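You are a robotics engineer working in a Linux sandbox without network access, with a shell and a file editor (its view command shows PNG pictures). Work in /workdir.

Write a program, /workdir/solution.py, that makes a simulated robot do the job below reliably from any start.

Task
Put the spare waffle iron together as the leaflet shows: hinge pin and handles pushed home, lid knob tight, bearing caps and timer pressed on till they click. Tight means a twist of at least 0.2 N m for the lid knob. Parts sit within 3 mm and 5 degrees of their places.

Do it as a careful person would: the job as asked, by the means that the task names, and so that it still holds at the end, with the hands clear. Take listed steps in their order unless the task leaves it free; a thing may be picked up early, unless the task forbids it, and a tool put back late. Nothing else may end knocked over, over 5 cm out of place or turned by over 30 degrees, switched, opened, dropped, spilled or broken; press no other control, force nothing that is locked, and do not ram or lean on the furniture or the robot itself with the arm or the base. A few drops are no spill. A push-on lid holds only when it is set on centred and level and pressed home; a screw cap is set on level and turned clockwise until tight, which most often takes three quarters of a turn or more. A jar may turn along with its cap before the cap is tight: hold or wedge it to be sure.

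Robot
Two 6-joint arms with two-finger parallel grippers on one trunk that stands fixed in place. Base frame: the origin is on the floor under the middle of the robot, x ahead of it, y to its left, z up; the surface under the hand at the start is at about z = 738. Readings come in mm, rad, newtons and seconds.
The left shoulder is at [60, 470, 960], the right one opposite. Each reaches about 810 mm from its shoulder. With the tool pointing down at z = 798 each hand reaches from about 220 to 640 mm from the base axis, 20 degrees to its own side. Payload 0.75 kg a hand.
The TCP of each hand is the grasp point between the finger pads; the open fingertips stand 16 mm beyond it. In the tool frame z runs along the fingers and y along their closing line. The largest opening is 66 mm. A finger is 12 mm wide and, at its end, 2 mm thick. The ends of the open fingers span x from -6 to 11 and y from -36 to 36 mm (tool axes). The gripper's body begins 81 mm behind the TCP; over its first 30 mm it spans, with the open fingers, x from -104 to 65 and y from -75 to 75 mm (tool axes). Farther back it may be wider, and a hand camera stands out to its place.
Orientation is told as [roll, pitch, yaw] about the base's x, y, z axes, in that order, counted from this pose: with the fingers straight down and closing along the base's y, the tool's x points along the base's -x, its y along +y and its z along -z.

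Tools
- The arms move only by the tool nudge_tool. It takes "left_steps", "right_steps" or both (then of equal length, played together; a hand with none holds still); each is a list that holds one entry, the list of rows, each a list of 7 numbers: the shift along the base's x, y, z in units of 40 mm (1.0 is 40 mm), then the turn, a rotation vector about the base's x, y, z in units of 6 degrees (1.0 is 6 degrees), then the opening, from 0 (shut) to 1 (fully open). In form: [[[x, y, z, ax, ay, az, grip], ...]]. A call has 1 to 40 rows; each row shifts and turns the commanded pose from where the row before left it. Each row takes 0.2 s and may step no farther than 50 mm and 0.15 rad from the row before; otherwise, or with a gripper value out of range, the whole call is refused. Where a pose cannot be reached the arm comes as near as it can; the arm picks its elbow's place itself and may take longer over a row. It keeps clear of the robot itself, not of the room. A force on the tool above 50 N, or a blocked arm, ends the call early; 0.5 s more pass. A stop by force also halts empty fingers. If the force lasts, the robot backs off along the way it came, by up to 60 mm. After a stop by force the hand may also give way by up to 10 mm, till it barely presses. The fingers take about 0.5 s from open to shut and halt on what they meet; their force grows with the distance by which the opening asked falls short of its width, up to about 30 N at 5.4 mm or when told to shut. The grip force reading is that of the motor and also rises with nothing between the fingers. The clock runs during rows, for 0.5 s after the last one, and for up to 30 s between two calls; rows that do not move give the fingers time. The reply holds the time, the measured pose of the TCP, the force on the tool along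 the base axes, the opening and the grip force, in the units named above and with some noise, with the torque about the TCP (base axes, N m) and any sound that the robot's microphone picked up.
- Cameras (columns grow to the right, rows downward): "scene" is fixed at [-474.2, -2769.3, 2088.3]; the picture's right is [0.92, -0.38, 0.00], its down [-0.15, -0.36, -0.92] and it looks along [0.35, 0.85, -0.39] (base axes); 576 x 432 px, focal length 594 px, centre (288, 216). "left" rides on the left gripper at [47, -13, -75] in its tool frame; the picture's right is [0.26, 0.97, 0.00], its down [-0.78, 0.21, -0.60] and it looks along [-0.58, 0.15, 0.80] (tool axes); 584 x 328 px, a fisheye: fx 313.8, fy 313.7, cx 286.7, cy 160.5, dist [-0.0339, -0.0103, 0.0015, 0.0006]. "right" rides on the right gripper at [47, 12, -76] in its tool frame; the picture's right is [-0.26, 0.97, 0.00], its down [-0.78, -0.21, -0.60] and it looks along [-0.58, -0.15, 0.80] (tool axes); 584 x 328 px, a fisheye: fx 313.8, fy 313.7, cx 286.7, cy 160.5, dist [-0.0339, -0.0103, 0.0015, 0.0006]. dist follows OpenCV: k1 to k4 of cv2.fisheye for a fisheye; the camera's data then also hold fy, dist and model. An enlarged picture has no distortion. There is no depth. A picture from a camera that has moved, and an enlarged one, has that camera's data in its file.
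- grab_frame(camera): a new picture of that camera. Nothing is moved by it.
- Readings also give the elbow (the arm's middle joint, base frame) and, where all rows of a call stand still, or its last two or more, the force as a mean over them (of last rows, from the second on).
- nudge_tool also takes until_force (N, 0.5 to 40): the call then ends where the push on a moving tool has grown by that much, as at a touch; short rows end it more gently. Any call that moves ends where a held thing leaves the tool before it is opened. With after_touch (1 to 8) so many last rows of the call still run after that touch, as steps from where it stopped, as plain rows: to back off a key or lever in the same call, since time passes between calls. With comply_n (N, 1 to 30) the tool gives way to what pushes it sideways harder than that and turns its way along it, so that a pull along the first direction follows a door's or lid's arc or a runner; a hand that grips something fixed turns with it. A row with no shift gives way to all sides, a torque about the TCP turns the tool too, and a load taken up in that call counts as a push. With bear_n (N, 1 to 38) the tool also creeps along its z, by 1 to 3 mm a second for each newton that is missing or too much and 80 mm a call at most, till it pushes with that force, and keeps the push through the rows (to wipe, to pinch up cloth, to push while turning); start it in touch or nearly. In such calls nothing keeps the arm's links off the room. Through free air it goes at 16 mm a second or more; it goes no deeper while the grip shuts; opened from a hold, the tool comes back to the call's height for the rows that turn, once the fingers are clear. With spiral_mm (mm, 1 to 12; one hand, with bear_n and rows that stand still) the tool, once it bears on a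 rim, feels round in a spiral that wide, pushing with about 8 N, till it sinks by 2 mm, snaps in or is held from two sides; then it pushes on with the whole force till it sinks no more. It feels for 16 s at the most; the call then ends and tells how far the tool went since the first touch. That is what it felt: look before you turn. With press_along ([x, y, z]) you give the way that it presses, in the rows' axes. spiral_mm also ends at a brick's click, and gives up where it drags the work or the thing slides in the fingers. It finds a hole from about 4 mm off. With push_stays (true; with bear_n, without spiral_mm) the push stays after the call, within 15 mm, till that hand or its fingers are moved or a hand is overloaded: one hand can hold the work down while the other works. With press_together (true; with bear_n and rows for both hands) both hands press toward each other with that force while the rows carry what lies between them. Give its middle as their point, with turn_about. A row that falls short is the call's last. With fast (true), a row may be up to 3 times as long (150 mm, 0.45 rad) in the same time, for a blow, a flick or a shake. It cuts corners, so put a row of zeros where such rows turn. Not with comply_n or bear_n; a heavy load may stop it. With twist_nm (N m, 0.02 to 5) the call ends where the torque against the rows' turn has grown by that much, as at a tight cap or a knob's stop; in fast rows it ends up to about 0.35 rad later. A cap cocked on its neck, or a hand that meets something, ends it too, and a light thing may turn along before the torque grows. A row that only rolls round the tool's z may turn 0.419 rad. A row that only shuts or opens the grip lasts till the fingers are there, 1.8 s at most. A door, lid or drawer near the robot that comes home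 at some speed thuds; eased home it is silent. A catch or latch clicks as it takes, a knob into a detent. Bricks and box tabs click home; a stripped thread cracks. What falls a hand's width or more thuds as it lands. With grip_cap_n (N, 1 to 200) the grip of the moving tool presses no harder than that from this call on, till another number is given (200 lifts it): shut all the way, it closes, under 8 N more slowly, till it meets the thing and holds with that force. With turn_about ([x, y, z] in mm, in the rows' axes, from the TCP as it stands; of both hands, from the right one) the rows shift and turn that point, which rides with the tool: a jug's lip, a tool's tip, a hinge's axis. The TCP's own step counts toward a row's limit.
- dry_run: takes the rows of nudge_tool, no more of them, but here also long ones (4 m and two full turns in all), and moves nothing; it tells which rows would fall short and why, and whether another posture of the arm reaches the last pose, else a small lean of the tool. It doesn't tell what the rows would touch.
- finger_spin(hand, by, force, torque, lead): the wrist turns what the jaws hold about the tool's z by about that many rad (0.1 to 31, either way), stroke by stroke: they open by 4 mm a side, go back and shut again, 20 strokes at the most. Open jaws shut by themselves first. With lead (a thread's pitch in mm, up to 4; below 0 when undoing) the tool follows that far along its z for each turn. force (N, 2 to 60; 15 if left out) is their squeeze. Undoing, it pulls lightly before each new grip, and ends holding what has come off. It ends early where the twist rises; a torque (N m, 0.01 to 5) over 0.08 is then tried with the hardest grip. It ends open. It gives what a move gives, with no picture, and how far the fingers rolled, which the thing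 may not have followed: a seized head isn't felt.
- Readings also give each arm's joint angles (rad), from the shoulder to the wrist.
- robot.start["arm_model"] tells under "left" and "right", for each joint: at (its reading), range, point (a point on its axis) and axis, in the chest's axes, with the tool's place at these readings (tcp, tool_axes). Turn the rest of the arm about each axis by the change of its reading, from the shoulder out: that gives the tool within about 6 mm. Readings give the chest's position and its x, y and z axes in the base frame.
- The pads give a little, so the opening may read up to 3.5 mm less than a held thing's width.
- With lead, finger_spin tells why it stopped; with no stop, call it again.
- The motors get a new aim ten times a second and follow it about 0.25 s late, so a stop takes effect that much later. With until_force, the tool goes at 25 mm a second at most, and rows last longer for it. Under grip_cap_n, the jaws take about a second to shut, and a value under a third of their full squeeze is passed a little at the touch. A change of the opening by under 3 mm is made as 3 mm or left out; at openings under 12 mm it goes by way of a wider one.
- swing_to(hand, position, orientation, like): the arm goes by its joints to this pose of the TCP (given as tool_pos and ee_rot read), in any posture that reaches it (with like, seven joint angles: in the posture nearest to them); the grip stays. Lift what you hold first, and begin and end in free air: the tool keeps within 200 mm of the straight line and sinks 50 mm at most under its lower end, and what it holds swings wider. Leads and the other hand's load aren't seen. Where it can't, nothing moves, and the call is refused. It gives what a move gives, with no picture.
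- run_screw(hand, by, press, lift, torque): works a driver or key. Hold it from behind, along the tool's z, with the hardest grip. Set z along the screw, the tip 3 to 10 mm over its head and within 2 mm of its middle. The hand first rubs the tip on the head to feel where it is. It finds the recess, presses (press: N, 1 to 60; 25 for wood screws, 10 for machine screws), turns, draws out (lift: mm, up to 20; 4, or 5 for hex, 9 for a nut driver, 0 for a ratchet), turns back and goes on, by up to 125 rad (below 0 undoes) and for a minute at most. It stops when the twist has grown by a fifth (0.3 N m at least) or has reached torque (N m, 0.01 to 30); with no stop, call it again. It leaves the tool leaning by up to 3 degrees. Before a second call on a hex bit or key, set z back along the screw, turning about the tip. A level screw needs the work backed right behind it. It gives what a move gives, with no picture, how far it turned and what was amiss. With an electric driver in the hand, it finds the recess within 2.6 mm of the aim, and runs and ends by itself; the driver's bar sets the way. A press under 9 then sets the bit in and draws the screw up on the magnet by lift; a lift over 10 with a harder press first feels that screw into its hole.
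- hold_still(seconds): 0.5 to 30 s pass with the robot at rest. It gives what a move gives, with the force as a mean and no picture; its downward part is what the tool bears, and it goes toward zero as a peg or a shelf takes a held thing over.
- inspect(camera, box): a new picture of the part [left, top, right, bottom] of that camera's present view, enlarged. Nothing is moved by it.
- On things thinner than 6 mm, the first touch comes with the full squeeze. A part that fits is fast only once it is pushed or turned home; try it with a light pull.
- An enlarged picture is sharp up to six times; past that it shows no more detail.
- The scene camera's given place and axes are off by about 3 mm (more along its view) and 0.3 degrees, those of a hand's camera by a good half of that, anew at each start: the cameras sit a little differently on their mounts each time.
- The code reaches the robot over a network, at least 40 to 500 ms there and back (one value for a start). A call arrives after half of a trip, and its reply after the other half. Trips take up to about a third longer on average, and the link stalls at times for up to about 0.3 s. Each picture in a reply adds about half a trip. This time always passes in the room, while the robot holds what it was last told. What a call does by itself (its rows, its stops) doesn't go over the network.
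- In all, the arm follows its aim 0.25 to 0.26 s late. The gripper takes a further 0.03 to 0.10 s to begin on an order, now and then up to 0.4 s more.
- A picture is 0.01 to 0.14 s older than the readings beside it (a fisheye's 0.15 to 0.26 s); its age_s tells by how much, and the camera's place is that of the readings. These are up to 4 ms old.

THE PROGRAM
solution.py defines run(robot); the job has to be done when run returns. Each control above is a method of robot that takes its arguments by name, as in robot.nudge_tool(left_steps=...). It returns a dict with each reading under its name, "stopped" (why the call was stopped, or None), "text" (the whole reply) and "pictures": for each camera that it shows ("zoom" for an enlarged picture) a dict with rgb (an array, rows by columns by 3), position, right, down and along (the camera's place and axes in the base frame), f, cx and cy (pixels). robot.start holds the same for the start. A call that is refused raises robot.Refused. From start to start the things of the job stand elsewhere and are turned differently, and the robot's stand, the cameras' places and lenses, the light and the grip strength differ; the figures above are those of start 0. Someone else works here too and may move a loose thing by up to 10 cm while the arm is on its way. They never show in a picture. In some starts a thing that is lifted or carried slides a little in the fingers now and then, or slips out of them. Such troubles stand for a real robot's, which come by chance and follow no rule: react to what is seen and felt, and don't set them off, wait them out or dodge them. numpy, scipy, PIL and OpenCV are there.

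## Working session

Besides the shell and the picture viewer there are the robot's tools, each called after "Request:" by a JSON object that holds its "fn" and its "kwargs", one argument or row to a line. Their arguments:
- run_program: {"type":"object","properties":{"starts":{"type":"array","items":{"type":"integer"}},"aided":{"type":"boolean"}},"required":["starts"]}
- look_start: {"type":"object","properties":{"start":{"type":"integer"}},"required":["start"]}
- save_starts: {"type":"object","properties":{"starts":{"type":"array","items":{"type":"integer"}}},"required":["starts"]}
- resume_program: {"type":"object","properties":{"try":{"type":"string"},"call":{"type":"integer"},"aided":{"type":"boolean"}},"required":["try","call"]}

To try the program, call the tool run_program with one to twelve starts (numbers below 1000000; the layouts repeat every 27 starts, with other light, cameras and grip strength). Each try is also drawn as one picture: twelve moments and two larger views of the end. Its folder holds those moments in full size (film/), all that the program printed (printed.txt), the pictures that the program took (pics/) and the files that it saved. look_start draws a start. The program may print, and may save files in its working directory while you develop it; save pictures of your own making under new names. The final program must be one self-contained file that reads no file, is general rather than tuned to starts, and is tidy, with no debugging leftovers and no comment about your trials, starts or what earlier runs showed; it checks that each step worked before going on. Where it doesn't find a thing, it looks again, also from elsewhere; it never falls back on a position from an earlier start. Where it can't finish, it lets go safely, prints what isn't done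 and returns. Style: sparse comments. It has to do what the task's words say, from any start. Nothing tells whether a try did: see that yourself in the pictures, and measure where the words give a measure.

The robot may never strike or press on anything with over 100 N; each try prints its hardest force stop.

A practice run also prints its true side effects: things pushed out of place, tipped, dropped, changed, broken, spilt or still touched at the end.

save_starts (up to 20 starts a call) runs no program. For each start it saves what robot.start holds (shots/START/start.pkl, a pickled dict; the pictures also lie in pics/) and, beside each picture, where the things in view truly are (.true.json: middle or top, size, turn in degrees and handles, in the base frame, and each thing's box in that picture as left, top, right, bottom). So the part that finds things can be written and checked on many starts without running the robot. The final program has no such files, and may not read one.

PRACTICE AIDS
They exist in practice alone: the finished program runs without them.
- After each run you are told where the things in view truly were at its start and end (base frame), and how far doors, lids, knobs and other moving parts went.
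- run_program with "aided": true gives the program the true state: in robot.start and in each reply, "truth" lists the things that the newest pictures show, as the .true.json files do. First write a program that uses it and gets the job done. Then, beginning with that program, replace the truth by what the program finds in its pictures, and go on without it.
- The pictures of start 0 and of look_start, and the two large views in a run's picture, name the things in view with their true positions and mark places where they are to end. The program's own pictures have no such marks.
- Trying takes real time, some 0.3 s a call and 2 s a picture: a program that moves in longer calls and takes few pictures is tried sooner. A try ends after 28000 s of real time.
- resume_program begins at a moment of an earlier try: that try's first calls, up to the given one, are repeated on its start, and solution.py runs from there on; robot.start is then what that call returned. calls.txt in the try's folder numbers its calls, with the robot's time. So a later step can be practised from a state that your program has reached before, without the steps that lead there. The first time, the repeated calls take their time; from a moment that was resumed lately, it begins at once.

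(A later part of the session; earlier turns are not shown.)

```bash
cd /workdir && cat src/e_belief.py src/f_arm.py
```

```text
# ---------------------------------------------------------------- what is known, and how well

class Belief:
    """A Kalman filter over the arms' errors, the cameras' mounts and the places of all things."""

    def __init__(self):
        self.P = np.zeros((0, 0))
        self.nodes = []
        self.dice = np.random.RandomState(1)

    def add(self, node, cov):
        node.at = slice(len(self.P), len(self.P) + len(cov))
        self.P = np.pad(self.P, (0, len(cov)))
        self.P[node.at, node.at] = cov
        self.nodes.append(node)

    def fade(self, at, kept, cov):
        self.P[at, :] *= kept
        self.P[:, at] *= kept
        self.P[at, at] += cov

    def relative(self, eye, body):
        """The body's pose in the camera, its slopes against the state, and its covariance."""
        C = inv(eye.pose()) @ body.pose()
        G = body.slopes() - adjoint(inv(C)) @ eye.slopes()
        return C, G, G @ self.P @ G.T + spread(0.1, 0.1, 0.1, 0.05, 0.05, 0.05)

    def take(self, eye, body, fit):
        C, G, S = self.relative(eye, body)
        PG = self.P @ G.T
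        gain = PG @ np.linalg.inv(S)
        dx = gain @ unscrew(inv(C) @ fit.taken)
        goal = C @ screw(G @ dx)
        for _ in range(2):
            for node in self.nodes:
                node.shift(dx[node.at])
            dx = gain @ unscrew(inv(body.pose()) @ eye.pose() @ goal)
        self.P = self.P - PG @ np.linalg.solve(np.eye(6) + fit.H @ S, fit.H) @ PG.T
        self.P = (self.P + self.P.T) / 2


class Body:
    def __init__(self, belief, parent, local, cov, shape=None):
        self.belief, self.parent, self.local, self.shape = belief, parent, local, shape
        belief.add(self, cov)

    def pose(self):
        return self.local if self.parent is None else self.parent.pose() @ self.local

    def slopes(self):
        if self.parent is None:
            G = np.zeros((6, len(self.belief.P)))
        else:
            G = adjoint(inv(self.local)) @ self.parent.slopes()
        G[:, self.at] += np.eye(6)
        return G

    def shift(self, dx):
        self.local = self.local @ screw(dx)

    def put(self, parent, local, cov):
        self.parent, self.local = parent, local
        self.belief.fade(self.at, 0.0, cov)

    def loosen(self, cov):
        self.belief.fade(self.at, 1.0, cov)


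class Fit:
    """The pose C of a shape in a view, from its edges and a prior (C0, S)."""

    def __init__(self, view, shape, C0, S, others=(), start=None):
        self.view, self.shape, self.C0, self.S, self.others = view, shape, C0, S, others
        self.C = C0 if start is None else start
        self.H = np.zeros((6, 6))
        self.match = self.shown = self.strain = 0.0

    def trace(self, most=400):
        return Trace(self.view, self.shape, self.C, self.others, most)

    def guesses(self, dice, count=3):
        """The likeliest poses, by trying many from the prior on the edge maps."""
        t = self.trace(140)
        if len(t.uv) < 12:
            return []
        root = np.linalg.cholesky(self.S)
        P, cam = apply(self.C, t.X), self.view.cam
        flow = np.array([cam.pixels(apply(self.C @ screw(0.01 * e), t.X)) - cam.pixels(P) for e in root.T]) * 100
        reach = np.sqrt(np.mean(((flow * t.normal).sum(2) ** 2).sum(0)))
        if reach < 1.5:
            return [self.C]
        t.weight /= t.weight.sum()

        def scores(z, blur):
            uv = t.uv.astype(np.float32) + np.tensordot(z.astype(np.float32), flow.astype(np.float32), 1) + 0.5
            u, v = (np.clip(uv[..., k], 0, self.view.size[k] - 1).astype(int) for k in (0, 1))
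            return self.view.edge_maps(blur)[t.bin, v, u] @ t.weight - 0.004 * (z * z).sum(1)

        blur = 2 if reach < 5 else 4 if reach < 18 else 7
        z = dice.randn(int(np.clip(60 * reach ** 1.7, 600, 16000)), 6) * 1.3
        z[0] = 0
        score, found = scores(z, blur), []
        across = (flow * t.normal).sum(2)
        metric = (across * t.weight) @ across.T
        jog = np.linalg.cholesky(np.linalg.inv(np.eye(6) + metric / blur ** 2))
        for _ in range(count):
            best = z[score.argmax()]
            score[(((z - best) @ metric) * (z - best)).sum(1) < (1.2 * blur) ** 2] = -9
            for size, fine in ((1.0, blur), (0.6, min(blur, 4)), (0.4, 2), (0.2, 2)):
                near = best + np.vstack([np.zeros(6), dice.randn(300, 6) @ jog.T * size])
                best = near[scores(near, fine).argmax()]
            found.append(self.C @ screw(root @ best))
        return found

    def refine(self):
        stiff = np.linalg.inv(self.S)
        for reach, blurs in ((8, (2.5, 2.0, 1.6, 1.3)), (4, (1.2, 1.0, 1.0))):
            t = self.trace()
            if len(t.uv) < 12:
                self.match = self.shown = 0.0
                return self
            t.search(reach)
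            scale = self.view.cam.f[0] / np.linalg.norm(apply(self.C, t.X), axis=1)
            for blur in blurs:
                d, trust = t.pull(self.C, blur)
                w = trust * t.weight
                w *= min(0.3, 24 / (w.sum() + 1e-9)) / (0.45 ** 2 + (0.22 * scale) ** 2)
                J = t.slopes(self.C)
                self.H = (J.T * w) @ J
                off = unscrew(inv(self.C0) @ self.C)
                self.C = self.C @ screw(np.linalg.solve(self.H + stiff, (J.T * w) @ d - stiff @ off))
        weight = t.weight * np.where(t.outline, 1.0, 0.5)
        self.shown = t.weight.sum()
        self.match = t.pull(self.C, np.maximum(1.0, 0.25 * scale)[:, None])[1] @ weight / weight.sum()
        self.soften(t.X, np.median(scale), stiff)
        return self

    def soften(self, X, scale, stiff):
        """Allows for the errors that all edges of one view share, and for more if the fit is strained."""
        middle = X.mean(0)
        sight = middle - inv(self.C)[:3, 3]
        radius = max(np.sqrt(((X - middle) ** 2).sum(1).mean()), 5.0)
        error = np.hypot(0.15, 0.25 / scale)
        N = np.diag(np.r_[np.full(3, error), np.full(3, error / radius + 0.03 * DEG)] ** 2)
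        N[:3, :3] += np.outer(sight, sight) * (1.3 * error / radius) ** 2
        N = adjoint(pose(middle)) @ N @ adjoint(pose(middle)).T
        H = self.H + 0.01 * stiff
        seen = np.linalg.solve(H, (H + stiff) @ unscrew(inv(self.C0) @ self.C))
        N = N + np.linalg.inv(H)
        self.strain = seen @ np.linalg.solve(N + self.S, seen)
        self.H = np.linalg.inv(N * max(1.0, self.strain / 7))
        self.taken = self.C0 @ screw(np.linalg.solve(self.H + stiff, self.H @ seen))

    def worth(self):
        return self.match - 0.004 * self.strain

    def best(self, dice, count=3):
        fits = [Fit(self.view, self.shape, self.C0, self.S, self.others, C).refine()
                for C in self.guesses(dice, count)]
        return max(fits, key=Fit.worth, default=self)


# ---------------------------------------------------------------- the arms

DRAG, DRAG_BY_LOAD = vec(0.1, 0.27, 0.1, 0.14, 0.15, 0.14) * DEG, vec(0, 0.06, 0.06, 0, 0, 0) * DEG
GIVE = vec(0.88, 0.23, 0.23, 0.85, 0.9, 3.0) * DEG
SAG = vec(0, 0.65, 0.6, 0, 0, 0)
Q_MID = vec(0.5, 0.3, 1.5, 0, 1.2, 0)
DRIFT = spread(0.45, 0.45, 0.45, 0.08, 0.08, 0.08)
FINGER = np.array([(-1.6, 0, 16), (8.5, 0, 16), (8.5, 1.3, 16), (-1.6, 1.3, 16), (18, 5, -34), (18, 25, -34),
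                   (-29, 7, -60), (-29, 25, -60), (18, 7, -60), (18, 25, -60)])
KNUCKLE = np.array([(21 + 11 * np.cos(a), y, 11 * np.sin(a) - 46) for a in np.arange(12) * np.pi / 6 for y in (5, 26)]
                   + [(x, y, -66) for x in (-28, 24) for y in (6, 30)])


def corners(x, y, z):
    return np.array([(a, b, c) for a in x for b in y for c in z], float)


def crust(points, step):
    """Points all over the convex hull of some corners."""
    found = []
    for a, b, c in points[ConvexHull(points).simplices]:
        n = int(1.5 * np.linalg.norm([b - a, c - a, c - b], axis=1).max() / step) + 1
        i, j = np.nonzero(np.add.outer(np.arange(n + 1), np.arange(n + 1)) <= n)
        found.append(a + np.outer(i / n, b - a) + np.outer(j / n, c - a))
    return thinned(np.vstack(found), step)


JAW = [FINGER, KNUCKLE, corners((-26, 22), (5, 40), (-95, -64))]
PALM = [corners((-30, 25), pm(63), (-102, -74)), corners(pm(28), pm(32), (-220, -100)),
        corners((-112, -58), pm(22), (-137, -92)), corners((-60, -28), pm(20), (-137, -105)),
        corners((25, 66), pm(26), (-102, -64))]
JAW_POINTS = np.vstack([crust(FINGER, 3.0)[crust(FINGER, 3.0)[:, 2] > -15]] + [crust(P, 9.0) for P in JAW])
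PALM_POINTS = np.vstack([crust(P, 18.0) for P in PALM])
JAW_SOLIDS, PALM_SOLIDS = [hull(P) for P in JAW], [hull(P) for P in PALM]


def hand_points(width):
    jaw = JAW_POINTS + EY * width / 2
    return np.vstack([jaw, jaw * (1, -1, 1), PALM_POINTS])


def hand_shape(width):
    s = Shape(1)
    for body in PALM_SOLIDS:
        s.solid(body)
    for body in JAW_SOLIDS:
        for k in BOTH:
            s.solid(Convex(body.n * (1, k, 1), body.d + body.n[:, 1] * width / 2))
    return s


def finger_edges(width):
    s = Shape(1.5)
    for k in BOTH:
        back, front, outer, heel, brow = [(x, k * (y + width / 2), z) for x, y, z in (
            (-1.62, -0.13, 16), (8.45, -0.13, 16), (8.45, 1.14, 16), (-23.5, 5.94, -45), (15.65, 18.96, -22))]
        s.line(front, back, (0, -k, 0), EZ, weight=3)
        s.line(back, heel, (0, -k, 0), (-1, 0, 0.15))
        s.line(outer, brow, (0, k, 0.4), (1, 0, 0.25))
    return s.done()


def read_pose(reply, hand):
    roll, pitch, yaw = reply[hand + "_ee_rot"]
    return pose(reply[hand + "_tool_pos"], rz(yaw) @ ry(pitch) @ rx(roll) @ DOWN)


class Arm:
    """One arm: where its tool truly is, and the rows that bring it somewhere in spite of play and sag."""

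    def __init__(self, hand, start, belief):
        self.hand, self.belief = hand, belief
        self.errors = np.zeros(36)
        deviation = np.r_[vec(1.5, 0.6, 0.6, 3.5, 2.5, 4) * DEG, np.full(6, 0.25 * DEG),
                          vec(0, 0.03, 0.08, 0.3, 0.3, 0) * DEG, 5, 5, 5, np.full(3, 0.35 * DEG),
                          0.8, 0.8, 0.8, np.full(3, 0.1 * DEG), np.sqrt(np.diag(DRIFT))]
        belief.add(self, np.diag(deviation ** 2))
        self.held = self.hold = self.touching = self.eased = self.q = None
        self.borne, self.borne_at = 0.0, np.zeros(3)
        self.grip, self.bias, self.side, self.pushing = 1.0, np.zeros(6), np.zeros(6), np.zeros(3)
        self.note(start)
        self.lose_track()
        self.given_mount = inv(read_pose(start, hand)) @ Camera(start["pictures"][hand]).T
        self.lens = Camera(start["pictures"][hand])
        self.eye = Body(belief, self, self.given_mount, spread(1.8, 1.8, 1.8, 0.17, 0.17, 0.17))
        self.fingers = Body(belief, self, np.eye(4), np.zeros((6, 6)))

    def note(self, reply):
        q = np.delete(np.array(reply[self.hand + "_joint angles"], float), 2)
        finer = joints_for(self.hand, read_pose(reply, self.hand))
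        if finer is not None and np.abs(finer - q).max() < 0.004:
            q = finer
        if self.q is not None:
            far, turned = gap(forward(self.hand, q), forward(self.hand, self.q))
            kept = np.exp(-far / 200 - turned / 1.5)
            self.errors[30:] *= kept
            self.belief.fade(slice(self.at.stop - 6, self.at.stop), kept, (1 - kept ** 2) * DRIFT)
        self.q = self.last = q
        self.width = reply[self.hand + "_gripper_width"]
        self.force = np.array(reply.get(self.hand + "_mean force", reply[self.hand + "_contact_force"]))

    def load(self, q):
        return weight_torques(self.hand, q) + torques(self.hand, q, -EZ * self.borne, self.borne_at)

    def _offsets(self, q):
        e = self.errors
        return e[:6] + e[6:12] * (q - Q_MID) + e[12:18] * self.load(q)

    def _ends(self):
        S = pose(shoulder(self.hand))
        return S @ screw(self.errors[18:24]) @ inv(S), screw(self.errors[24:30] + self.errors[30:])

    def pose(self, q=None):
        q = self.q if q is None else q
        base, tool = self._ends()
        return base @ forward(self.hand, q + self._offsets(q)) @ tool

    def joints(self, T, margin=0.05):
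        """The readings at which the tool truly is at T, or None."""
        base, tool = self._ends()
        q = joints_for(self.hand, inv(base) @ T @ inv(tool))
        if q is None:
            return None
        q = q - self._offsets(q - self.errors[:6])
        inside = np.all(q > Q_LOW + margin) and np.all(q < Q_HIGH - margin)
        return q if inside and q[2] > 0.3 + margin and q[4] > 0.15 + margin else None

    def slopes(self):
        axes, points, T = arm_axes(self.hand, self.q + self._offsets(self.q))
        J = np.vstack([(np.cross(axes, T[:3, 3] - points) @ T[:3, :3]).T, (axes @ T[:3, :3]).T])
        G = np.zeros((6, len(self.belief.P)))
        G[:, self.at] = np.hstack([J, J * (self.q - Q_MID), J * self.load(self.q),
                                   adjoint(inv(T) @ pose(shoulder(self.hand))), np.eye(6), np.eye(6)])
        return G

    def shift(self, dx):
        self.errors = self.errors + dx

    def sag(self, q):
        return GIVE * (self.load(q) - (1 - SAG) * weight_torques(self.hand, q))

    def drag(self, q):
        """How far friction lets each joint trail its aim."""
        return DRAG + DRAG_BY_LOAD * np.abs(self.load(q))

    def softness(self, way):
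        """How far the tool gives along a direction, in mm for each newton."""
        return 1000 * GIVE @ torques(self.hand, self.q, way) ** 2

    def rows(self, path, push=None):
        """Rows for a list of joint readings; push is a force that the tool is to exert at the end."""
        rows, self.eased = [], None
        for k, q in enumerate(path):
            drag = self.drag(q)
            self.side = np.clip(self.side + (q - self.last) / (0.04 * DEG + 0.1 * drag), -1, 1)
            self.aim = q - self.sag(q) - self.bias + self.side * drag
            if push is not None:
                self.aim = self.aim + GIVE * torques(self.hand, q, push[k])
            rows += self.rows_to(forward(self.hand, self.aim))
            self.last = q
        return rows

    def rows_to(self, T):
        shift = T[:3, 3] - self.command[:3, 3]
        turn = rotvec(T[:3, :3] @ self.command[:3, :3].T)
        n = int(max(np.linalg.norm(shift) / 48, np.linalg.norm(turn) / 0.145)) + 1
        self.command = T
        return [[*map(float, shift / 40 / n), *map(float, turn / (6 * DEG) / n), self.grip]] * n

    def still(self, count):
        return [[0.0] * 6 + [self.grip]] * count

    def learn(self):
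        """After a move through free air: correct the sag by where the joints came to rest."""
        off, drag = self.q - self.aim - self.sag(self.q) - self.bias, self.drag(self.q)
        sliding = np.abs(self.side) > 0.9
        beyond = off - np.clip(off, -drag, drag)
        self.bias += np.where(sliding, 0.5 * (off + self.side * drag + beyond), beyond)
        self.side = np.clip(-(self.q - self.aim - self.sag(self.q) - self.bias) / drag, -1, 1)

    def lose_track(self):
        """After a stop or a seeking move the robot's own aim lies about where the arm is."""
        self.side[:] = 0
        self.aim = self.q - self.sag(self.q) - self.bias
        self.command, self.in_step = forward(self.hand, self.aim), False

    def limbs(self, q=None):
        elbow, wrist, _ = arm_points(self.hand, self.q if q is None else q)
        return np.vstack([np.linspace(shoulder(self.hand), elbow, 6)[2:], np.linspace(elbow, wrist, 9)[1:]])

    def mask(self, view):
        covered = np.zeros(view.free.shape, np.uint8)
        back = inv(self.eye.local)
        for k in BOTH:
            for piece in (FINGER, KNUCKLE):
                P = apply(back, (piece + EY * self.width / 2) * (1, k, 1))
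                P = P[P[:, 2] > 1]
                rim = P[ConvexHull(P[:, :2] / P[:, 2:]).vertices]
                rim = np.concatenate([np.linspace(rim[i - 1], rim[i], 8) for i in range(len(rim))])
                cv2.fillPoly(covered, [np.clip(view.cam.pixels(rim), -9000, 9000).round().astype(np.int32)], 1)
        grow = 2 * int(1.5 + view.cam.f[0] / 300) + 1
        view.free = (cv2.dilate(covered, np.ones((grow, grow))) == 0) & (view.rgb.max(2) > 0)
```

```bash
cd /workdir && cat src/g_find.py src/h_world.py
```

```text
# ---------------------------------------------------------------- finding parts on the table

RED, BLUE, DARK, GREEN, PLAIN = range(5)
UPRIGHT = np.eye(4)


def colours(view):
    """How much each pixel is red, blue, dark, green, or none of these."""
    if not hasattr(view, "colours"):
        rgb = cv2.GaussianBlur(view.rgb.astype(np.float32), (0, 0), 1.0)
        light = rgb.mean(2)
        r, g, b = np.moveaxis(rgb + 8, 2, 0)
        bright = np.percentile(light[view.free], 85) if view.free.any() else 200
        red, blue, green = (np.clip(v, 0, 1) for v in (
            ((r - g) / r - 0.25) / 0.12, ((b - r) / b - 0.25) / 0.15, ((g - r) / g - 0.12) / 0.1 * (g > b)))
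        vivid = np.maximum(red, blue)
        dark = np.clip((0.68 - light / bright) / 0.15, 0, 1) * (1 - vivid)
        view.colours = np.array([red, blue, dark, green, (1 - vivid) * (1 - dark)], np.float32)
    return view.colours


def paint(kind, P):
    """The colour of points on a part, or -1 where it tells nothing."""
    x, y, z = P.T
    if kind is FRAME:
        return np.where((abs(x - 140) < 20) & (abs(y + 72) < 18), RED, DARK)
    if kind is LID:
        return np.where(z > 44, DARK, -1)
    if kind is PIN:
        return np.where(y < -17, RED, np.where(y > -5, PLAIN, -1))
    if kind is TIMER:
        top = np.where((abs(x) < 16) & (abs(y - 6.5) < 6), GREEN, np.where(np.hypot(x, y + 9.4) < 3.5, RED, -1))
        return np.where(z > 18, np.where((abs(x) > 8) & (y < -4), PLAIN, top), PLAIN)
    return np.full(len(P), {BLOCK: BLUE, HANDLE: RED, CAP: DARK, KNOB: DARK, EARED: DARK, BOSSED: DARK}.get(kind, -1))


def some(rows, most):
    return rows[np.random.RandomState(0).permutation(len(rows))[:most]]


def tint(view, kind, C):
    """How well the colours in a view agree with a part at C; None if they tell nothing."""
    P = some(kind.skin, 1500)
    uv = view.cam.pixels(apply(C, P))
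    shown = view.inside(uv) & ~kind.shape.hides(P, inv(C)[:3, 3], -1.5)
    colour, (u, v) = paint(kind, P)[shown], uv[shown].round().astype(int).T
    agree = [min(1.0, colours(view)[c, v, u][colour == c].mean() * (3 if c == GREEN else 1))
             for c in np.unique(colour) if c >= 0 and (colour == c).sum() > 3]
    return np.mean(agree) if agree else None


class Stencil:
    """What a part that rests in a given way shows from above: rows of x, y, level, direction or colour, weight."""

    def __init__(self, kind, rest):
        s, above = kind.shape, apply(inv(rest), (0, 0, 5000))
        X, seen, outline = s.facing(above)
        P, D = apply(rest, X), s.D @ rest[:3, :3].T
        keep = seen & (np.abs(D[:, 2]) < 0.3) & ~s.hides(X, above)
        keep &= (np.maximum(s.A @ rest[2, :3], s.B @ rest[2, :3]) > 0.5) & (P[:, 2] > 3)
        level = lambda z: np.round(z / 6) * 6
        edges = np.c_[P[:, :2], level(P[:, 2]), np.arctan2(D[:, 1], D[:, 0]), 1.0 + outline]
        self.edges = some(edges[keep], 110)
        self.edges[:, 4] /= self.edges[:, 4].sum()
        P, colour = apply(rest, kind.skin), paint(kind, kind.skin)
        keep = (colour >= 0) & ~s.hides(kind.skin, above, -0.8)
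        groups = [some(np.c_[P[:, :2], level(P[:, 2]), colour][keep & (colour == c)], 16) for c in set(colour[keep])]
        self.spots = np.vstack([np.zeros((0, 5))] + [np.c_[g, np.full(len(g), 0.6 / len(g) / len(groups))]
                                                     for g in groups])
        self.reach = np.linalg.norm(self.edges[:, :2], axis=1).max()


class Sweep:
    """Slides a stencil over a view that is laid out on the table, within a rectangle of it."""

    def __init__(self, view, C, stencil, low, high, free):
        self.view, self.C, self.stencil, self.free = view, C, stencil, free
        self.cell = np.clip(stencil.reach / 28, 1.5, 4.0)
        self.pad = int(stencil.reach / self.cell) + 6
        self.count = np.maximum(((high - low) / self.cell).astype(int), 1)
        self.origin = low - self.pad * self.cell
        self.grid = np.moveaxis(np.indices(self.count + 2 * self.pad), 0, -1) * self.cell + self.origin
        scale = view.cam.f[0] / np.linalg.norm(apply(C, (*(low + high) / 2, 0)))
        self.blur = 2 if scale * self.cell < 2.8 else 4 if scale * self.cell < 5.5 else 7
        self.levels, self.layers = {}, {}

    def layer(self, z, direction=None, colour=None):
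        if z not in self.levels:
            P = apply(self.C, np.dstack([self.grid, np.full(self.grid.shape[:2], z)]))
            uv = self.view.cam.pixels(P)
            ok = self.view.inside(uv) & (P[..., 2] > 30)
            u, v = np.moveaxis(np.where(ok[..., None], uv + 0.5, 0).astype(int), -1, 0)
            self.levels[z] = u, v, (ok & self.free[v, u]).astype(np.float32), np.gradient(uv, axis=(0, 1))
        u, v, ok, (along_x, along_y) = self.levels[z]
        key = z, direction, colour
        if key not in self.layers:
            if colour is None:
                t = along_x * np.cos(direction * np.pi / 16) + along_y * np.sin(direction * np.pi / 16)
                k = np.round(np.arctan2(t[..., 0], -t[..., 1]) / np.pi * BINS).astype(int) % BINS
                self.layers[key] = self.view.edge_maps(self.blur)[k, v, u] * ok
            else:
                self.layers[key] = (colours(self.view)[colour, v, u] - 0.5) * ok
        return self.layers[key], ok

    def scores(self, yaw, first, count):
        total, shown = np.zeros((2, *count), np.float32)
        R = rz(yaw)[:2, :2] / self.cell
        for rows in (self.stencil.edges, self.stencil.spots):
            places = np.round(rows[:, :2] @ R.T).astype(int) + self.pad + first
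            for (i, j), (z, what, weight) in zip(places.tolist(), rows[:, 2:].tolist()):
                if rows is self.stencil.edges:
                    layer, ok = self.layer(z, direction=round((what + yaw) / np.pi * 16) % 16)
                    shown += weight * ok[i:i + count[0], j:j + count[1]]
                else:
                    layer, ok = self.layer(z, colour=int(what))
                total += weight * layer[i:i + count[0], j:j + count[1]]
        return total / np.maximum(shown, 0.75) - (shown < 0.45)

    def places(self, turns, most):
        """The likeliest places, each as its score and a few poses."""
        step = self.cell / self.stencil.reach
        yaws = np.arange(0, 2 * np.pi / turns, max(2 * step, 6 * DEG)) if turns else np.zeros(1)
        stack = np.array([self.scores(yaw, 0, self.count) for yaw in yaws])
        best, found = stack.max(0), []
        while len(found) < most and best.max() > 0.12:
            at = np.array(np.unravel_index(best.argmax(), best.shape))
            by_yaw, poses = stack[(slice(None), *(slice(max(a - 2, 0), a + 3) for a in at))].max((1, 2)), []
            for _ in range(2 if turns else 1):
                coarse = yaws[by_yaw.argmax()]
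                by_yaw[np.abs(wrap(yaws - coarse, 2 * np.pi / max(turns, 1))) < 0.5] = -9
                fine = coarse + (np.arange(-3, 4) * 1.5 * DEG if turns else np.zeros(1))
                near = np.array([self.scores(yaw, at - 3, (7, 7)) for yaw in fine])
                k, i, j = np.unravel_index(near.argmax(), near.shape)
                poses.append((near.max(), flat(*self.grid[tuple(at + self.pad - 3 + (i, j))], 0, fine[k])))
            top = max(score for score, _ in poses)
            found.append((top, [T for score, T in poses if score > 0.7 * top]))
            best[np.linalg.norm(np.moveaxis(np.indices(best.shape), 0, -1) - at, axis=2) * self.cell < 28] = -9
        return found


# ---------------------------------------------------------------- moving and looking

class Trouble(Exception):
    """A step that did not work."""


class Part(Body):
    def __init__(self, belief, kind, parent, local, cov):
        super().__init__(belief, parent, local, cov, kind.shape)
        self.kind, self.fitted = kind, False

    def centre(self):
        return apply(self.pose(), self.shape.middle)

    def rides_on(self, body):
        return self.parent is body or (isinstance(self.parent, Part) and self.parent.rides_on(body))


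class Room:
    """What one arm and its load have to keep clear of."""

    def __init__(self, world, arm, partner=True, without=None):
        self.arm, self.floor, self.partner = arm, world.table.local[2, 3], partner
        other = world.other(arm)
        things = [apply(p.pose(), p.kind.skin) for p in world.parts if not p.rides_on(arm) and p is not without]
        self.things = cKDTree(np.vstack([world.leaflet] + things), balanced_tree=False)
        self.other_hand = cKDTree(apply(other.pose(), hand_points(other.width)))
        self.other_limbs = cKDTree(other.limbs())

    def from_partner(self, q, P=None):
        P, limbs = apply(self.arm.pose(q), hand_points(66))[::3] if P is None else P, self.arm.limbs(q)
        return min(nearest(self.other_hand, P, 65).min() - 25, nearest(self.other_limbs, P, 110).min() - 70,
                   nearest(self.other_hand, limbs, 110).min() - 70, nearest(self.other_limbs, limbs, 150).min() - 110)

    def clearance(self, q, width, load=None):
        """How far the arm at q stays from everything, up to 40 mm; load is points in the tool's axes."""
        P = hand_points(width)
        slack = np.clip(-0.12 * (P[:, 2] + 15), 0, 9)
        if load is not None:
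            P, slack = np.vstack([P, load]), np.r_[slack, np.zeros(len(load))]
        P = apply(self.arm.pose(q), P)
        return min(self.from_partner(q, P[::3]) if self.partner else 40, (nearest(self.things, P, 50) - slack).min(),
                   nearest(self.things, self.arm.limbs(q), 90).min() - 50, (P[:, 2] - slack).min() - self.floor, 40)


def nearest(tree, points, most):
    return tree.query(points, distance_upper_bound=most)[0]


class Rig:
    """The robot with what it knows of the table."""

    def __init__(self, robot):
        self.robot, self.belief = robot, Belief()
        self.left, self.right = self.arms = [Arm(hand, robot.start, self.belief) for hand in SIDE]
        self.table = Body(self.belief, None, flat(0, 0, 740), spread(0, 0, 7, 0, 0, 0))
        self.parts, self.leaflet, self.clicks = [], np.zeros((1, 3)), 0

    def other(self, arm):
        return self.right if arm is self.left else self.left

    def note(self, reply):
        for arm in self.arms:
            arm.note(reply)
        self.reply = reply
        self.clicks += "snap" in reply.get("heard", "") or "click" in reply.get("heard", "")
        return reply

    def send(self, plans, **how):
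        """Plays rows for one or both arms; False if they were cut short."""
        count = max(len(rows) for rows in plans.values())
        for first in range(0, count, 40):
            steps = {arm.hand + "_steps": [(rows + arm.still(count - len(rows)))[first:first + 40]]
                     for arm, rows in plans.items()}
            reply = self.note(self.robot.nudge_tool(**steps, **how))
            short = bool(reply["stopped"]) or any("out of reach" in key for key in reply)
            if short or "bear_n" in how or "comply_n" in how:
                for arm in plans:
                    arm.lose_track()
            if short:
                return False
        return True

    def get_in_step(self, arm):
        """Rows count from the robot's own aim; a swing on the spot makes that known again."""
        if not arm.in_step:
            T = arm.command
            try:
                self.note(self.robot.swing_to(
                    hand=arm.hand, position=T[:3, 3].tolist(), like=np.insert(arm.q, 2, 0).tolist(),
                    orientation=Rotation.from_matrix(T[:3, :3] @ DOWN).as_euler("xyz").tolist()))
                arm.in_step = True
            except self.robot.Refused:
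                pass

    def set_grip(self, arm, width):
        arm.grip = float(np.clip(width / 66, 0, 1))
        self.send({arm: arm.still(4)})

    def line(self, arm, A, B, step):
        far, turned = gap(A, B)
        n = int(max(far / step, turned * 300 / step)) + 1
        path = [arm.joints(blend(A, B, (k + 1) / n), 0.0) for k in range(n)]
        return None if any(q is None for q in path) else path

    def glide(self, arm, T, step=12.0, **how):
        """A straight move of the tool."""
        path = self.line(arm, arm.pose(), T, step)
        if path is None:
            raise Trouble(f"the {arm.hand} hand does not reach")
        self.get_in_step(arm)
        free = self.send({arm: arm.rows(path) + arm.still(2)}, **how)
        if free and arm.touching is None:
            arm.learn()
        return free

    def settle(self, arm, goal, within=0.8, tries=4):
        """Repeats small moves till the tool is at the pose that goal() gives."""
        for _ in range(tries):
            far, turned = gap(arm.pose(), goal())
            if far < within and turned < within * DEG:
                break
            self.glide(arm, goal(), 6.0)

    def load_of(self, arm):
        carried = [apply(inv(arm.pose()) @ p.pose(), p.kind.coarse) for p in self.parts if p.rides_on(arm)]
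        return thinned(np.vstack(carried), 12.0) if carried else None

    def raised(self, arm, q, height):
        """A pose above q, drawn in towards the shoulder as far as it has to be."""
        T = shifted(arm.pose(q), height * EZ)
        inward = unit((shoulder(arm.hand) - T[:3, 3]) * (1, 1, 0))
        return next((B for B in (shifted(T, inward * d) for d in range(0, 200, 20))
                     if arm.joints(B) is not None), None)

    def route(self, arm, q, room):
        """Legs of a way to q: straight up, across by the joints, straight down."""
        load, step = self.load_of(arm), 34.0 if arm.held is None else 24.0
        width = max(arm.width, 66 * arm.grip)
        ends = [(arm.pose(e)[:3, 3], min(room.clearance(e, width, load), 18) - 2) for e in (arm.q, q)]
        best = -99, None
        for up, down in sorted(((a, b) for a in (0, 50, 110, 180, 260) for b in (0, 50, 110, 180, 260)), key=sum):
            A, B = self.raised(arm, arm.q, up), self.raised(arm, q, down)
            if A is None or B is None:
                continue
            a, b = arm.joints(A), arm.joints(B)
            n = int(max(np.abs(b - a) * (650, 650, 500, 300, 300, 270)) / step) + 1
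            legs = [self.line(arm, arm.pose(), A, 0.7 * step) if up else [], list(np.linspace(a, b, n + 1)[1:]),
                    self.line(arm, B, arm.pose(q), 0.7 * step) if down else []]
            if any(leg is None for leg in legs):
                continue
            worst = 0
            for p in sum(legs, []):
                need = min([18] + [c + 0.12 * np.linalg.norm(arm.pose(p)[:3, 3] - at) for at, c in ends])
                worst = min(worst, room.clearance(p, width, load) - need)
                if worst < best[0]:
                    break
            if worst > best[0]:
                best = worst, legs
            if worst == 0:
                break
        return best[1] if best[0] > -7 else None

    def travel(self, arm, T):
        q = arm.joints(T)
        legs = None if q is None else self.route(arm, q, Room(self, arm))
        if legs is None:
            raise Trouble(f"no free way for the {arm.hand} hand")
        self.get_in_step(arm)
        rows = sum((arm.rows(leg) + arm.still(2) for leg in legs if leg), [])
        if not self.send({arm: rows}):
            raise Trouble(f"the {arm.hand} hand was stopped on its way")
        arm.learn()

    def viewpoints(self, arm, target, distance, steepness, pixel=(290, 115)):
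        """Reachable tool poses that show the target from the given steepness, the handiest first."""
        ray = arm.eye.local[:3, :3] @ arm.lens.T[:3, :3].T @ arm.lens.rays(pixel)
        side = unit(np.cross(ray, EX))
        M = np.array([ray, side, np.cross(ray, side)])
        outward, found = np.arctan2(*(target - shoulder(arm.hand))[1::-1]), []
        for elevation in steepness:
            for bearing in outward + np.arange(-90, 91, 15) * DEG:
                for roll in (0, -0.5, 0.5):
                    R = rz(bearing) @ ry(elevation * DEG) @ rx(roll) @ M
                    T = pose(target - R @ (ray * distance + arm.eye.local[:3, 3]), R)
                    q = arm.joints(T, 0.12)
                    if q is not None:
                        found.append((abs(q[3]) + 0.5 * abs(q[5]) + 0.015 * abs(elevation - steepness[0]), T))
        return [T for _, T in sorted(found, key=lambda f: f[0])]

    def go_to_any(self, arm, poses):
        room = Room(self, arm)
        for T in poses:
            if room.clearance(arm.joints(T), 66, self.load_of(arm)) > 25:
                try:
                    self.travel(arm, T)
                    return True
                except Trouble:
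                    pass
        return False

    def picture(self, arm, at=None, size=None):
        """A view of the hand's camera; if a point is given, enlarged to so many mm around it."""
        if at is None:
            pic = self.robot.grab_frame(camera=arm.hand)["pictures"][arm.hand]
        else:
            P, limit = apply(inv(arm.eye.pose()), at), vec(*arm.lens.rgb.shape[1::-1])
            half = np.clip(size / 2 * arm.lens.f[0] / np.linalg.norm(P), 45, limit[1] / 2)
            middle = np.clip(arm.lens.pixels(P), half, limit - half)
            box = np.r_[middle - half, middle + half].astype(int).tolist()
            pic = self.robot.inspect(camera=arm.hand, box=box)["pictures"]["zoom"]
        view = View(pic)
        view.arm = arm
        arm.mask(view)
        return view

    def in_the_way(self, view, part):
        back, other = inv(view.arm.eye.pose()), self.other(view.arm)
        sight = unit(apply(back, part.centre()))
        near = [(p.shape, back @ p.pose()) for p in self.parts if p is not part and np.linalg.norm(
            np.cross(sight, apply(back, p.centre()))) < p.shape.size + part.shape.size]
        return near + [(hand_shape(other.width), back @ other.pose())]

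    def measure(self, view, part, least=0.42):
        """Fits a part to a view and takes that in; None if the view does not show enough of it."""
        C, _, S = self.belief.relative(view.arm.eye, part)
        fit = Fit(view, part.shape, C, S, self.in_the_way(view, part))
        if fit.trace().weight.sum() < 14:
            return None
        fit = fit.best(self.belief.dice)
        good = fit.shown > 12 and fit.match > least and fit.strain < 35
        if good:
            self.belief.take(view.arm.eye, part, fit)
        self.record(view, part, fit, good)
        return good

    def record(self, view, part, fit, good):
        pass

    def measure_all(self, view, first=None, within=420):
        eye = view.arm.eye.pose()[:3, 3]
        parts = [p for p in self.parts if p is first or np.linalg.norm(p.centre() - eye) < within]
        return {p: self.measure(view, p) for p in sorted(parts, key=lambda p: (p is not first, -p.shape.size))}

    def calibrate_mount(self, arm):
        for width in (40, 66):
            self.set_grip(arm, width)
            view = self.picture(arm, arm.pose()[:3, 3], 95)
            view.free = view.rgb.max(2) > 0
            C, _, S = self.belief.relative(arm.eye, arm.fingers)
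            fit = Fit(view, finger_edges(arm.width), C, S).best(self.belief.dice)
            if fit.match > 0.45:
                self.belief.take(arm.eye, arm.fingers, fit)
            self.record(view, arm.fingers, fit, fit.match > 0.45)
```

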